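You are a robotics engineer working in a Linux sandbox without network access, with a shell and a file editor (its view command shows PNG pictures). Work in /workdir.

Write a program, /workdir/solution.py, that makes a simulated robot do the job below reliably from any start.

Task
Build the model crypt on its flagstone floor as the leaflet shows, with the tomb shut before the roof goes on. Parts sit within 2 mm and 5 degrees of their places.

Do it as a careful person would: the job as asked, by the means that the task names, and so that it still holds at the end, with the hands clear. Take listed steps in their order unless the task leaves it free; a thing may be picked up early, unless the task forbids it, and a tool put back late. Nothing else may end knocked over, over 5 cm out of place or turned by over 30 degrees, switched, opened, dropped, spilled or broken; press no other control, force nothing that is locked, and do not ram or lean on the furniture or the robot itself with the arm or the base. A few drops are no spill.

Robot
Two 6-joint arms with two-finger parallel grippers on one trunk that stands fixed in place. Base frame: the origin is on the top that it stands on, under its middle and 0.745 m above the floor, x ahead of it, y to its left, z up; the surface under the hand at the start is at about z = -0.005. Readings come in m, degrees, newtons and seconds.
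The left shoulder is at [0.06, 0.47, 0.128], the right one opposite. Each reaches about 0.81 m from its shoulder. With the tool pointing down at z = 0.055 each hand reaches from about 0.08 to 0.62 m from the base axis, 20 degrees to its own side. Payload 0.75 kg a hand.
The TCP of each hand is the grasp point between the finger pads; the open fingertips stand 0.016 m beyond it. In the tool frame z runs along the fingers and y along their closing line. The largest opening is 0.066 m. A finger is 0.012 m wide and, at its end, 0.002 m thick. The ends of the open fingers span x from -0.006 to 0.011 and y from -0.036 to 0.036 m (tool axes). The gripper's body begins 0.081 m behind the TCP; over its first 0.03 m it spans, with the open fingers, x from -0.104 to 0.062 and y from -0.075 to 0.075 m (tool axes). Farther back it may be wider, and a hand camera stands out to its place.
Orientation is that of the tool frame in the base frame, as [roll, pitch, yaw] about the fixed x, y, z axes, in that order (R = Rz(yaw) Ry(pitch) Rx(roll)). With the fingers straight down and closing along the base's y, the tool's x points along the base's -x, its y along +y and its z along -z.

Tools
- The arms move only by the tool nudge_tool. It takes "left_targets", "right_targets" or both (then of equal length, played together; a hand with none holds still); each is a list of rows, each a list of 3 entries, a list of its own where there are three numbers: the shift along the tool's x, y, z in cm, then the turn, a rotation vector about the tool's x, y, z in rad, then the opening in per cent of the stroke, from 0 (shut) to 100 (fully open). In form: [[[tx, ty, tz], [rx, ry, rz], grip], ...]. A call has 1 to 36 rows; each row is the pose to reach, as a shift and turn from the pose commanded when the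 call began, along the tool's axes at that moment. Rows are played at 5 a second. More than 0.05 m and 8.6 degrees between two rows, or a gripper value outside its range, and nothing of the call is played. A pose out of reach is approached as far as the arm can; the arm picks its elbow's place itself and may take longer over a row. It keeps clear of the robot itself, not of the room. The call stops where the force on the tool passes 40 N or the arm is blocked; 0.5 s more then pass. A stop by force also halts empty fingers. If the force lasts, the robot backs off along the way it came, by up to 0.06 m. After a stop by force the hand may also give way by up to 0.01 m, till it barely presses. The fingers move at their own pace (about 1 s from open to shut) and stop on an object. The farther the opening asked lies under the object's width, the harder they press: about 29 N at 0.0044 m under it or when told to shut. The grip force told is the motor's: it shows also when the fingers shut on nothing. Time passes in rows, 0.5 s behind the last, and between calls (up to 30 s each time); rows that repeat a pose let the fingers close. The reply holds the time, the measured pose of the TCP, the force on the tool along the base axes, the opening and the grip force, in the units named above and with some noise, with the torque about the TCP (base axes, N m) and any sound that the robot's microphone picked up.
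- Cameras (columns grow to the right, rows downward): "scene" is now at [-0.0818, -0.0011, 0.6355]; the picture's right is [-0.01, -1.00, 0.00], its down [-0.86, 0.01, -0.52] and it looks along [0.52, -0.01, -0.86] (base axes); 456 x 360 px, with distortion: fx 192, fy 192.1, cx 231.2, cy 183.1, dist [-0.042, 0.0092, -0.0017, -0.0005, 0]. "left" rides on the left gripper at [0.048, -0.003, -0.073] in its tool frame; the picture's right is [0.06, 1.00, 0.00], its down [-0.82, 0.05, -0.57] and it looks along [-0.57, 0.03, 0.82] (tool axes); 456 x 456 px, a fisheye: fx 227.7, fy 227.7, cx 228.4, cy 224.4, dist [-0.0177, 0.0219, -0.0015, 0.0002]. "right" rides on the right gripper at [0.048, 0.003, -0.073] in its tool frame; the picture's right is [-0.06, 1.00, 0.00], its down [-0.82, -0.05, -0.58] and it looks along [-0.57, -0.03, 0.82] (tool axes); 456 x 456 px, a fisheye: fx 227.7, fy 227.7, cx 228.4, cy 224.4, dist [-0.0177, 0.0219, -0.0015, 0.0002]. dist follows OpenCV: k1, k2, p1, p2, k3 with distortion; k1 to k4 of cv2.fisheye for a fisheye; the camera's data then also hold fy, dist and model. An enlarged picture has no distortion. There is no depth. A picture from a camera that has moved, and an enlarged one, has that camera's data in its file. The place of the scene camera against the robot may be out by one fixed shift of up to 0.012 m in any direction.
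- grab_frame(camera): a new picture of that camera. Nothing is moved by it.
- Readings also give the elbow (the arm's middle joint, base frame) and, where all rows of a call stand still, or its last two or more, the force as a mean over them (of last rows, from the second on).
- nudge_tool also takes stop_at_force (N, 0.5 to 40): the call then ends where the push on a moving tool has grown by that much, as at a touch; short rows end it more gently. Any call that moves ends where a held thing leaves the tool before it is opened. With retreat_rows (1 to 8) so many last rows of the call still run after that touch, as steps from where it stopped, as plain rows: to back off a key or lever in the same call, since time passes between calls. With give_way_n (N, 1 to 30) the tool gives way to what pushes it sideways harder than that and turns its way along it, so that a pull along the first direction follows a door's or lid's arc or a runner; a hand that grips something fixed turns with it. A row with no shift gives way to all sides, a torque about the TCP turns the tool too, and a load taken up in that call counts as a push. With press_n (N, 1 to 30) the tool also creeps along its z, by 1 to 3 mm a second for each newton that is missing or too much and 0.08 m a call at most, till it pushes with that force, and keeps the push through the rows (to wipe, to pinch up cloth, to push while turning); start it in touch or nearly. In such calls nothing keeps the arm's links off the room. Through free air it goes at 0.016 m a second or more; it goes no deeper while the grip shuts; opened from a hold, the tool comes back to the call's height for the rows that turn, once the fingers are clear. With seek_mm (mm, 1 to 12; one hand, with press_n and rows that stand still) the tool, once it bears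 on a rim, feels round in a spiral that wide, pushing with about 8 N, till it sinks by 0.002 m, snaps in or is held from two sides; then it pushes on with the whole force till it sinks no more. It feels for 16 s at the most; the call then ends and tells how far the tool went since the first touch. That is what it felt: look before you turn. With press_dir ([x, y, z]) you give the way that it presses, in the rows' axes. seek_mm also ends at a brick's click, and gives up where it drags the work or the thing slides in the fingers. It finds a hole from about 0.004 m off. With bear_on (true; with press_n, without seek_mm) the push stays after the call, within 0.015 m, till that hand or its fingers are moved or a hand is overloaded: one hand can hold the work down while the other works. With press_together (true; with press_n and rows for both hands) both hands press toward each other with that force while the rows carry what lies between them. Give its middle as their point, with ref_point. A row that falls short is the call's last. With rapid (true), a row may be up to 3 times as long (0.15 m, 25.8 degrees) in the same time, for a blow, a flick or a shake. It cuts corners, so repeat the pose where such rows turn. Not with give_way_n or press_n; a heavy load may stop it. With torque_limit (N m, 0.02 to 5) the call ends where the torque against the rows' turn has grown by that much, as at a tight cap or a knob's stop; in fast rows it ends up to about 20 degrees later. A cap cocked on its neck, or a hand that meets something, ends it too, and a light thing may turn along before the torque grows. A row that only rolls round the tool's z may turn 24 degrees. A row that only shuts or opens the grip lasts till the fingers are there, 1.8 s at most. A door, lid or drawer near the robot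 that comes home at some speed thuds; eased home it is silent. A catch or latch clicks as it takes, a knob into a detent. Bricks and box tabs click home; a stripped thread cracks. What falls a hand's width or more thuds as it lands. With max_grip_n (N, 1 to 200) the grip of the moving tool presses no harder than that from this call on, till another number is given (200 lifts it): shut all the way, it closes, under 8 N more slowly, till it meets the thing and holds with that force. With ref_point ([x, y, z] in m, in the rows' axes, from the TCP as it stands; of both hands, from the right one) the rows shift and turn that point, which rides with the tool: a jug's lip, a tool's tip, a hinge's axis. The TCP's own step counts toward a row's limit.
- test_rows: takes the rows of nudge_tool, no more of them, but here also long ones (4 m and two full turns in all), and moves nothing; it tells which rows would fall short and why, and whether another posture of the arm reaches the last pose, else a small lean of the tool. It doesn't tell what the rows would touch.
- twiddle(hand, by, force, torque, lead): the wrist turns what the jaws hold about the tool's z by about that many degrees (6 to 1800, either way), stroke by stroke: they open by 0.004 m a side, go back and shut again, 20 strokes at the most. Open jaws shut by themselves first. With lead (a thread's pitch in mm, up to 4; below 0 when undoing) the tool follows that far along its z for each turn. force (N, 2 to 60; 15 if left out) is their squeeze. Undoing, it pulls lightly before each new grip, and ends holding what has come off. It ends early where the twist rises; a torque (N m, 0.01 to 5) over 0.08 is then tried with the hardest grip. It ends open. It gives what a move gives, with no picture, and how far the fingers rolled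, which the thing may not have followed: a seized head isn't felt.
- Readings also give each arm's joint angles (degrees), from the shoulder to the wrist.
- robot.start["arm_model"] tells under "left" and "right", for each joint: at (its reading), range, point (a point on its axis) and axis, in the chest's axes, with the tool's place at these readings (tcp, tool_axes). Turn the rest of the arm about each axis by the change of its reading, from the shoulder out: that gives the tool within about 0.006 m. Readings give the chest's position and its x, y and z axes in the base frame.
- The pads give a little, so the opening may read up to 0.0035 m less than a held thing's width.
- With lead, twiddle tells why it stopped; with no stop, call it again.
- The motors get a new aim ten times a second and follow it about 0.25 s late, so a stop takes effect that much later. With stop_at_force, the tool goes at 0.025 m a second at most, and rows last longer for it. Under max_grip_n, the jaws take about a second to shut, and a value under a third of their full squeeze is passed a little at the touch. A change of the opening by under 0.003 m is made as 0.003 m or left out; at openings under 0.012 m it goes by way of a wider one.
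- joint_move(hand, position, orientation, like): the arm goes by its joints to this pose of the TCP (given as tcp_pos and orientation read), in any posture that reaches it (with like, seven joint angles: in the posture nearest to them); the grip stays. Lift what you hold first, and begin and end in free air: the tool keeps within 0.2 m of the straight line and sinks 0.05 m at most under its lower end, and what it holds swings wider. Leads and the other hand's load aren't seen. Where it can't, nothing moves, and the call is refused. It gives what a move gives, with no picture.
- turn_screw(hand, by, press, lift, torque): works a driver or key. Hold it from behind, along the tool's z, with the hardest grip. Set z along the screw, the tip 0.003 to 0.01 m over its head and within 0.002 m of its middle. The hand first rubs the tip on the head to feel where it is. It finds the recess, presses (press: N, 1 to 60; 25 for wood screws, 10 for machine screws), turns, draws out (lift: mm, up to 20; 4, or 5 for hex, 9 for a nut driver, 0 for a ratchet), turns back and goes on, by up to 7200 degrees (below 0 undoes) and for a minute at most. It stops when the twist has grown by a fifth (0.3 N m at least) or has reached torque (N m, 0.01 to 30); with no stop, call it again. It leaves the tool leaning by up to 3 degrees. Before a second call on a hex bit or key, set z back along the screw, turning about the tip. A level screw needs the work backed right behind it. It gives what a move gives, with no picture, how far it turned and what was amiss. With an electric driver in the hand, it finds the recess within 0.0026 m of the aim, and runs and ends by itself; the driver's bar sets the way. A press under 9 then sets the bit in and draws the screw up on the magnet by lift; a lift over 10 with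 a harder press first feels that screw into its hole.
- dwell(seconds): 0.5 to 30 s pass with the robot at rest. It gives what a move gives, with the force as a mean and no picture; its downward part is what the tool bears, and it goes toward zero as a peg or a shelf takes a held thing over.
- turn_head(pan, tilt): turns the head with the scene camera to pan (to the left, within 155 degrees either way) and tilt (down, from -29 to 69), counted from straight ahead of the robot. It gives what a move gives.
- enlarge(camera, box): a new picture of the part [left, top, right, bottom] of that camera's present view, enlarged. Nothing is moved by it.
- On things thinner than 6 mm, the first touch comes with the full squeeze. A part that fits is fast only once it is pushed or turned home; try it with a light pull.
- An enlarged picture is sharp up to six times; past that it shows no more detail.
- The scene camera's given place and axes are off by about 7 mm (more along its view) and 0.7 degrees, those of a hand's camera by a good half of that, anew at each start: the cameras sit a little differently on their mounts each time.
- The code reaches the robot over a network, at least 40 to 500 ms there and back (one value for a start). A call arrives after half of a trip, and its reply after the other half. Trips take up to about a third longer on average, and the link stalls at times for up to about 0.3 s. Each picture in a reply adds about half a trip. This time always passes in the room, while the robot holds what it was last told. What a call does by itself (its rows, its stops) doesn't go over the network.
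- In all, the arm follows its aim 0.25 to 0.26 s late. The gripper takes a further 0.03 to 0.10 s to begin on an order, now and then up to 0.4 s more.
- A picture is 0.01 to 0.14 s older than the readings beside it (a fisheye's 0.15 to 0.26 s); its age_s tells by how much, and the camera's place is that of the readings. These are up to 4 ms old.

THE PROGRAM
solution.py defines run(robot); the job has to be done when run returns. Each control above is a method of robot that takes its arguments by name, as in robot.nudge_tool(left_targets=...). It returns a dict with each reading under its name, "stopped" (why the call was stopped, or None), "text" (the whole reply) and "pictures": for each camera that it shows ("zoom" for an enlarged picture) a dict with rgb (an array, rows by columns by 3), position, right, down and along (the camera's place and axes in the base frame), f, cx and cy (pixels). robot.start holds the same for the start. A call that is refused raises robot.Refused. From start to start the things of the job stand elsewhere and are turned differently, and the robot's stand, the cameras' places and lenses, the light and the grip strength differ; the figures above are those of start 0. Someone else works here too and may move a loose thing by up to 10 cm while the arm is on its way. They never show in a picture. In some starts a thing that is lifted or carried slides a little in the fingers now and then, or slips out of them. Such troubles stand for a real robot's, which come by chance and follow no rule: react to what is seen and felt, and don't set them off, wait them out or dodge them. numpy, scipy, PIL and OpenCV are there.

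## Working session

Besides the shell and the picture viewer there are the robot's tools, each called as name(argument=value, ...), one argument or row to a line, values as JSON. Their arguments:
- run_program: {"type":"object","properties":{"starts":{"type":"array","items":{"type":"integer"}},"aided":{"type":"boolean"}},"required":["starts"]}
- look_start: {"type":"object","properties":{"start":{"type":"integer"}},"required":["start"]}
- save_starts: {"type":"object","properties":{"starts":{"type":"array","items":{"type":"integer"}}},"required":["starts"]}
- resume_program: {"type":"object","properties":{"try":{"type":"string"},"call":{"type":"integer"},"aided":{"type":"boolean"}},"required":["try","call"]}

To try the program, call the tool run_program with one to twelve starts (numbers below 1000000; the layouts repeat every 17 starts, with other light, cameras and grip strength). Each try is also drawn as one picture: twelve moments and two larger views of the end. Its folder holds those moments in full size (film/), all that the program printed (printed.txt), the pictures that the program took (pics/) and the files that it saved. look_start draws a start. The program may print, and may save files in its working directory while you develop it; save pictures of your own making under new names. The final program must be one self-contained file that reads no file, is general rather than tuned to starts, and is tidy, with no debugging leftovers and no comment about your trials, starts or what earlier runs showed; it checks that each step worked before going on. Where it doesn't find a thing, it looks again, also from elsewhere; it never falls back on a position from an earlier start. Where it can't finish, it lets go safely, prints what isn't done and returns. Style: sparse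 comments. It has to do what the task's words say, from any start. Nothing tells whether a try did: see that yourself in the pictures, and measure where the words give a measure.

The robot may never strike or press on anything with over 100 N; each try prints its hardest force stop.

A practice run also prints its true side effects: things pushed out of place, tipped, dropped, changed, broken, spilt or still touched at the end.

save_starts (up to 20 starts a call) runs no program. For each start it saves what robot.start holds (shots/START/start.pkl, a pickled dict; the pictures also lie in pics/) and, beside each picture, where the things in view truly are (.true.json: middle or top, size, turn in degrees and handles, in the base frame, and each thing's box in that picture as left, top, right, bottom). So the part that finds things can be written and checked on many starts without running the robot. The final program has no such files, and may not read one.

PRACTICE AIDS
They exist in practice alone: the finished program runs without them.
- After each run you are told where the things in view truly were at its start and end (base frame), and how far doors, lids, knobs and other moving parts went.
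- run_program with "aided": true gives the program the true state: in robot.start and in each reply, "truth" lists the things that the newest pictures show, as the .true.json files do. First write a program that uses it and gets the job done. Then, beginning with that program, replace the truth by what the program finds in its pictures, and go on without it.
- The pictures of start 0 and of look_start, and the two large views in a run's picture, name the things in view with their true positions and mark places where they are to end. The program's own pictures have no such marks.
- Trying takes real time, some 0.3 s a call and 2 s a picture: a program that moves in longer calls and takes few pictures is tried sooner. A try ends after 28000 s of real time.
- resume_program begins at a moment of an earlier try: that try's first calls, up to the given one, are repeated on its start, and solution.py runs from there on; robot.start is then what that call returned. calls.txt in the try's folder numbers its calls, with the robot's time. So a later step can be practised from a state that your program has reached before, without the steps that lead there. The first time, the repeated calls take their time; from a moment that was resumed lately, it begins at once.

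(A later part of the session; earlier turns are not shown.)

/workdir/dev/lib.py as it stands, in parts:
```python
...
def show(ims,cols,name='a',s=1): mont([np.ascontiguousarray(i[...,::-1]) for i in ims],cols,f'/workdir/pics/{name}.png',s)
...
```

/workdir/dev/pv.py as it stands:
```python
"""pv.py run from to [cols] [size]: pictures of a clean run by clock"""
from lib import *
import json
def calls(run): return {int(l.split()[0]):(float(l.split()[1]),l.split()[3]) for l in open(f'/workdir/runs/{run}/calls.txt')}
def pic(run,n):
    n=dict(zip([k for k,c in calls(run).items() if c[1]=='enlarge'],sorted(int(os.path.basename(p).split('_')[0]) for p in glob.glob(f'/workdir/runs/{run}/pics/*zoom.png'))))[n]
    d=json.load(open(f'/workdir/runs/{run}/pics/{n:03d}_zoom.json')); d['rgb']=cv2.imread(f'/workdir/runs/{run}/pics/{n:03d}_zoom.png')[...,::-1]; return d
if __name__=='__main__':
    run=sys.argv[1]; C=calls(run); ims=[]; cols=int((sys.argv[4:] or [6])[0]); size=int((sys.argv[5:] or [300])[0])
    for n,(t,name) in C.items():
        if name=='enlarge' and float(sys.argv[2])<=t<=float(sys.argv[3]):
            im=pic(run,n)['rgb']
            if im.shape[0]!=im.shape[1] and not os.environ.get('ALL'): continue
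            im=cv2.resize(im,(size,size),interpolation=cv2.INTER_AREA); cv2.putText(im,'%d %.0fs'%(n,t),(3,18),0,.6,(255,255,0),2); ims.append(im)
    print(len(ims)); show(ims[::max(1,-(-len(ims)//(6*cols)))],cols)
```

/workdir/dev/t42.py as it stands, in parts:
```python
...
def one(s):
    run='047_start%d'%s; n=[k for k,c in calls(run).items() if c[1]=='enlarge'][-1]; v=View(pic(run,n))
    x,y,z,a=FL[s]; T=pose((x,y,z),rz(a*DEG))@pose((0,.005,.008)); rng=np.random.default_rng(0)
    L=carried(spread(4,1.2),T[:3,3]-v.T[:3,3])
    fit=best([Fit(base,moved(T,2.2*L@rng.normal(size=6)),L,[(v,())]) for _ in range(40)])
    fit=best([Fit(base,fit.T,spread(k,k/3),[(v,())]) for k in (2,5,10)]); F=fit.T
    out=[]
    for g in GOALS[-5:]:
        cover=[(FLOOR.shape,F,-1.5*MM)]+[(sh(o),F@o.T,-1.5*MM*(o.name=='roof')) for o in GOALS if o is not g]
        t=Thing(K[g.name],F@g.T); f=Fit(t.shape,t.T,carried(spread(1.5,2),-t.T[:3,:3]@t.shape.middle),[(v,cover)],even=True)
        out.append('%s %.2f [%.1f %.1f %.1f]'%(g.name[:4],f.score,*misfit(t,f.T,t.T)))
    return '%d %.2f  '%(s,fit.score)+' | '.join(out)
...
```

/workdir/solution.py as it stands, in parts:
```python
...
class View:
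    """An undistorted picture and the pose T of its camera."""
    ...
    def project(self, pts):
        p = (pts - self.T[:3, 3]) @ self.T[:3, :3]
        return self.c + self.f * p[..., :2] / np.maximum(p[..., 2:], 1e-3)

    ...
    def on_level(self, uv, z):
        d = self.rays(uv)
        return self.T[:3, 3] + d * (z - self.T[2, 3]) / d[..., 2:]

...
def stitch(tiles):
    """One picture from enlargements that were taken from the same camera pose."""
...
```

View /workdir/pics/a.png

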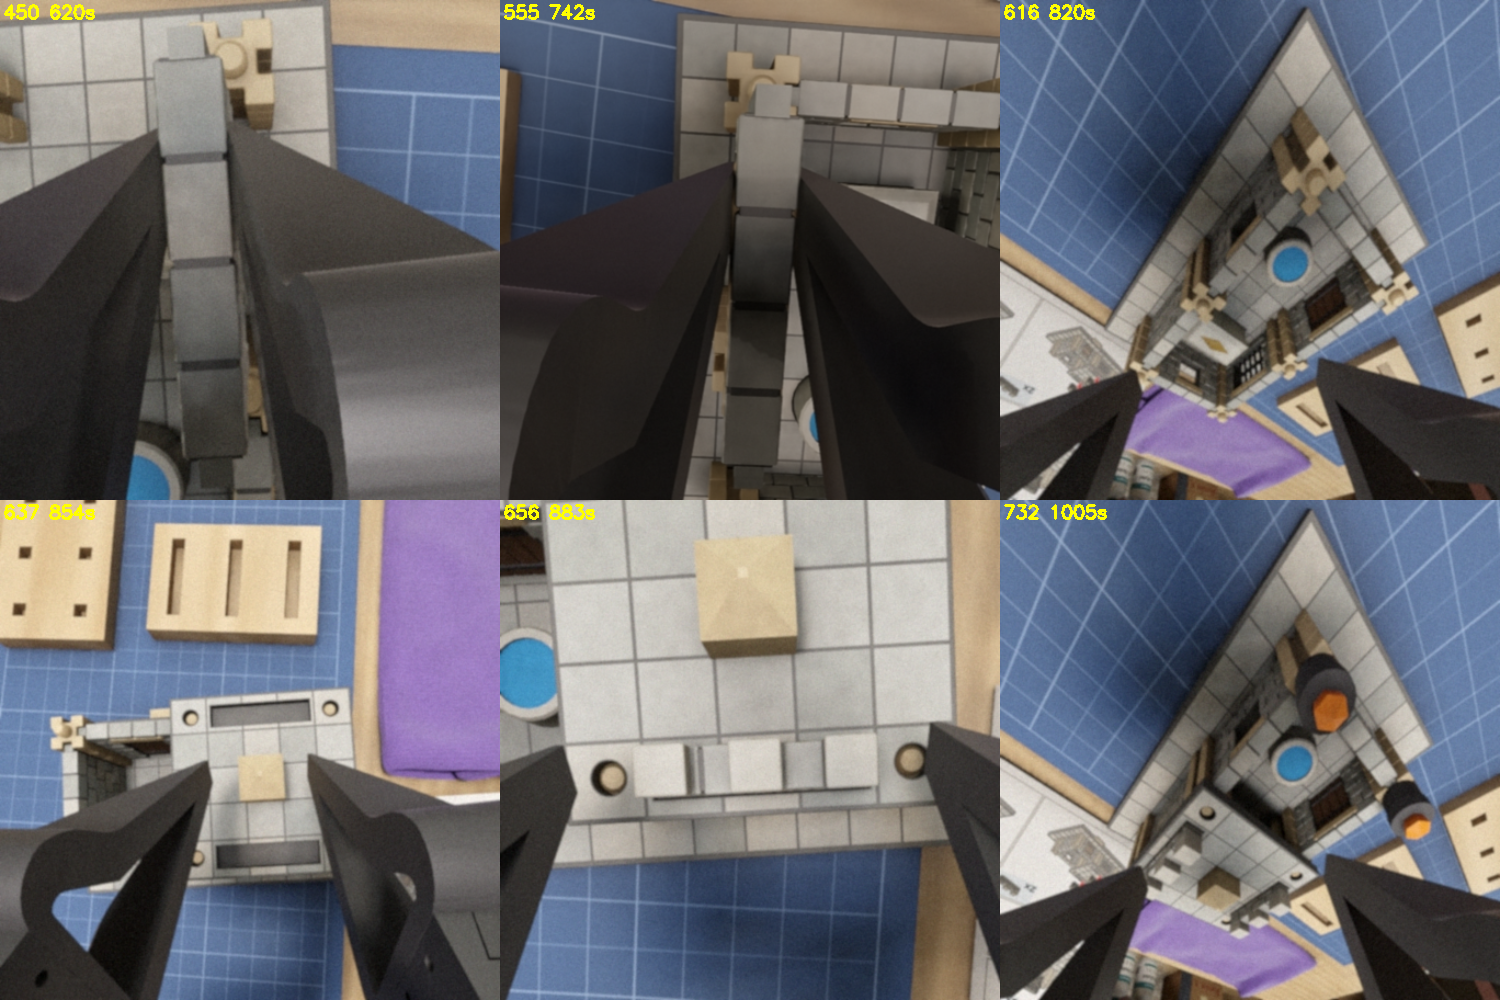

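```bash
cd /workdir/dev && python3 - <<'EOF'
from pv import *
rows=[]
for s in (167,168,169,171,172):
    run='047_start%d'%s; C=calls(run); ks=sorted(C)
    bursts=[]
    for k,g in itertools.groupby(ks,key=lambda n:C[n][1]=='enlarge'):
        g=list(g)
        if k and len(g)>12: bursts.append(g)
    print(s,[(b[0],C[b[0]][0]) for b in bursts])
    last=[n for n in ks if n<bursts[1][0] and C[n][1]=='enlarge'][-1]
    d=pic(run,last); v=View(d); spot=v.on_level(v.size/2,.015)
    ims=[cv2.resize(d['rgb'],(340,340))]
    for b in bursts[:2]:
        o=View(stitch([pic(run,n) for n in b])); u,w=o.project(spot).astype(int); r=250
        big=np.pad(o.rgb,((r,r),(r,r),(0,0))); ims.append(cv2.resize(big[w:w+2*r,u:u+2*r],(340,340),interpolation=cv2.INTER_AREA))
    cv2.putText(ims[0],str(s),(3,22),0,.8,(255,255,0),2); rows.append(ims)
show([r[k] for k in range(3) for r in rows],5)
EOF
cd /workdir; cmp solution.py dev/final_047.py && cmp solution.py runs/047_start162/solution.py && echo same; grep -n "open(\|pickle\|#dev\|truth" solution.py; grep -n "#" solution.py | grep -v "# ----" | cut -c1-150
```

```text
167 [(8, 13.4), (278, 438.3)]
168 [(6, 8.0), (54, 122.3)]
169 [(8, 12.8), (607, 880.7)]
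171 [(8, 15.3), (260, 479.2)]
172 [(8, 15.1), (477, 813.8)]
same
223:# Columns of the marks along a shape's edges, and of the spots on its faces.
881:TABLE, MAT, FLAGSTONES = -0.005, 0.004, 0.02  # heights
929:        if self.close:  # the hand's shadow may fall anywhere
1024:            if self.close:  # edge-on, a part would match any pair of lines
1414:    # calibration
1498:    # motion
1589:# How far the fingers open beyond a part, how many mm their tips and the rest of the hand keep clear, and the cost.
1924:    # getting about
1953:    # finding
1960:        self.overview = None  # frees its memory first
2026:    # measuring
2087:        elif not (arm.held and self.side_sights(arm)):  # a held part may put the crypt in the shade
2146:        T = shifted(fit.T, -ray * np.clip(depth, -3 * MM, 3 * MM))  # one picture tells depth only roughly
2168:            if all(map(self.bench.locked, parts)):  # a part that sits well vouches for those that bear it
2176:    # handling
2211:        if leg.goal and not thing.tries and np.all(misfit(thing, thing.T, leg.end) < (3, 3, 5)):  # it fell into place
2309:            # In one quick stroke the part is in before the arm can stray; a pressed arm gives way outward.
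2358:    # recovering
2403:    # the whole
```

View /workdir/pics/a.png

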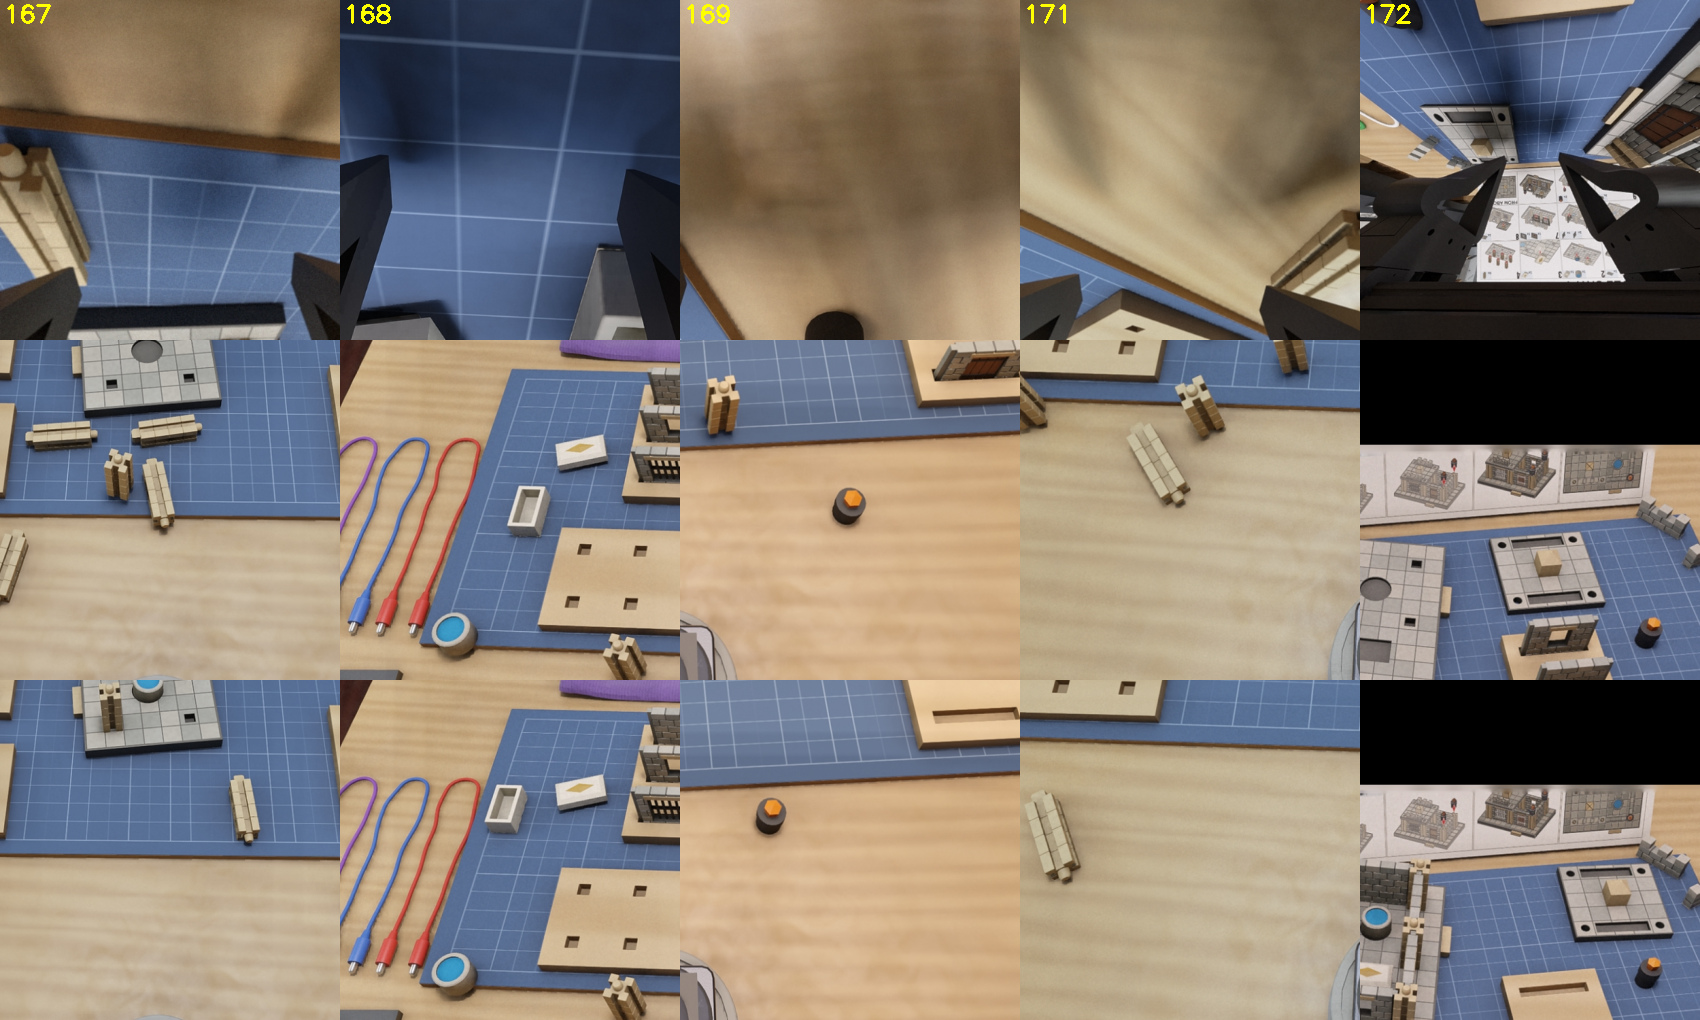

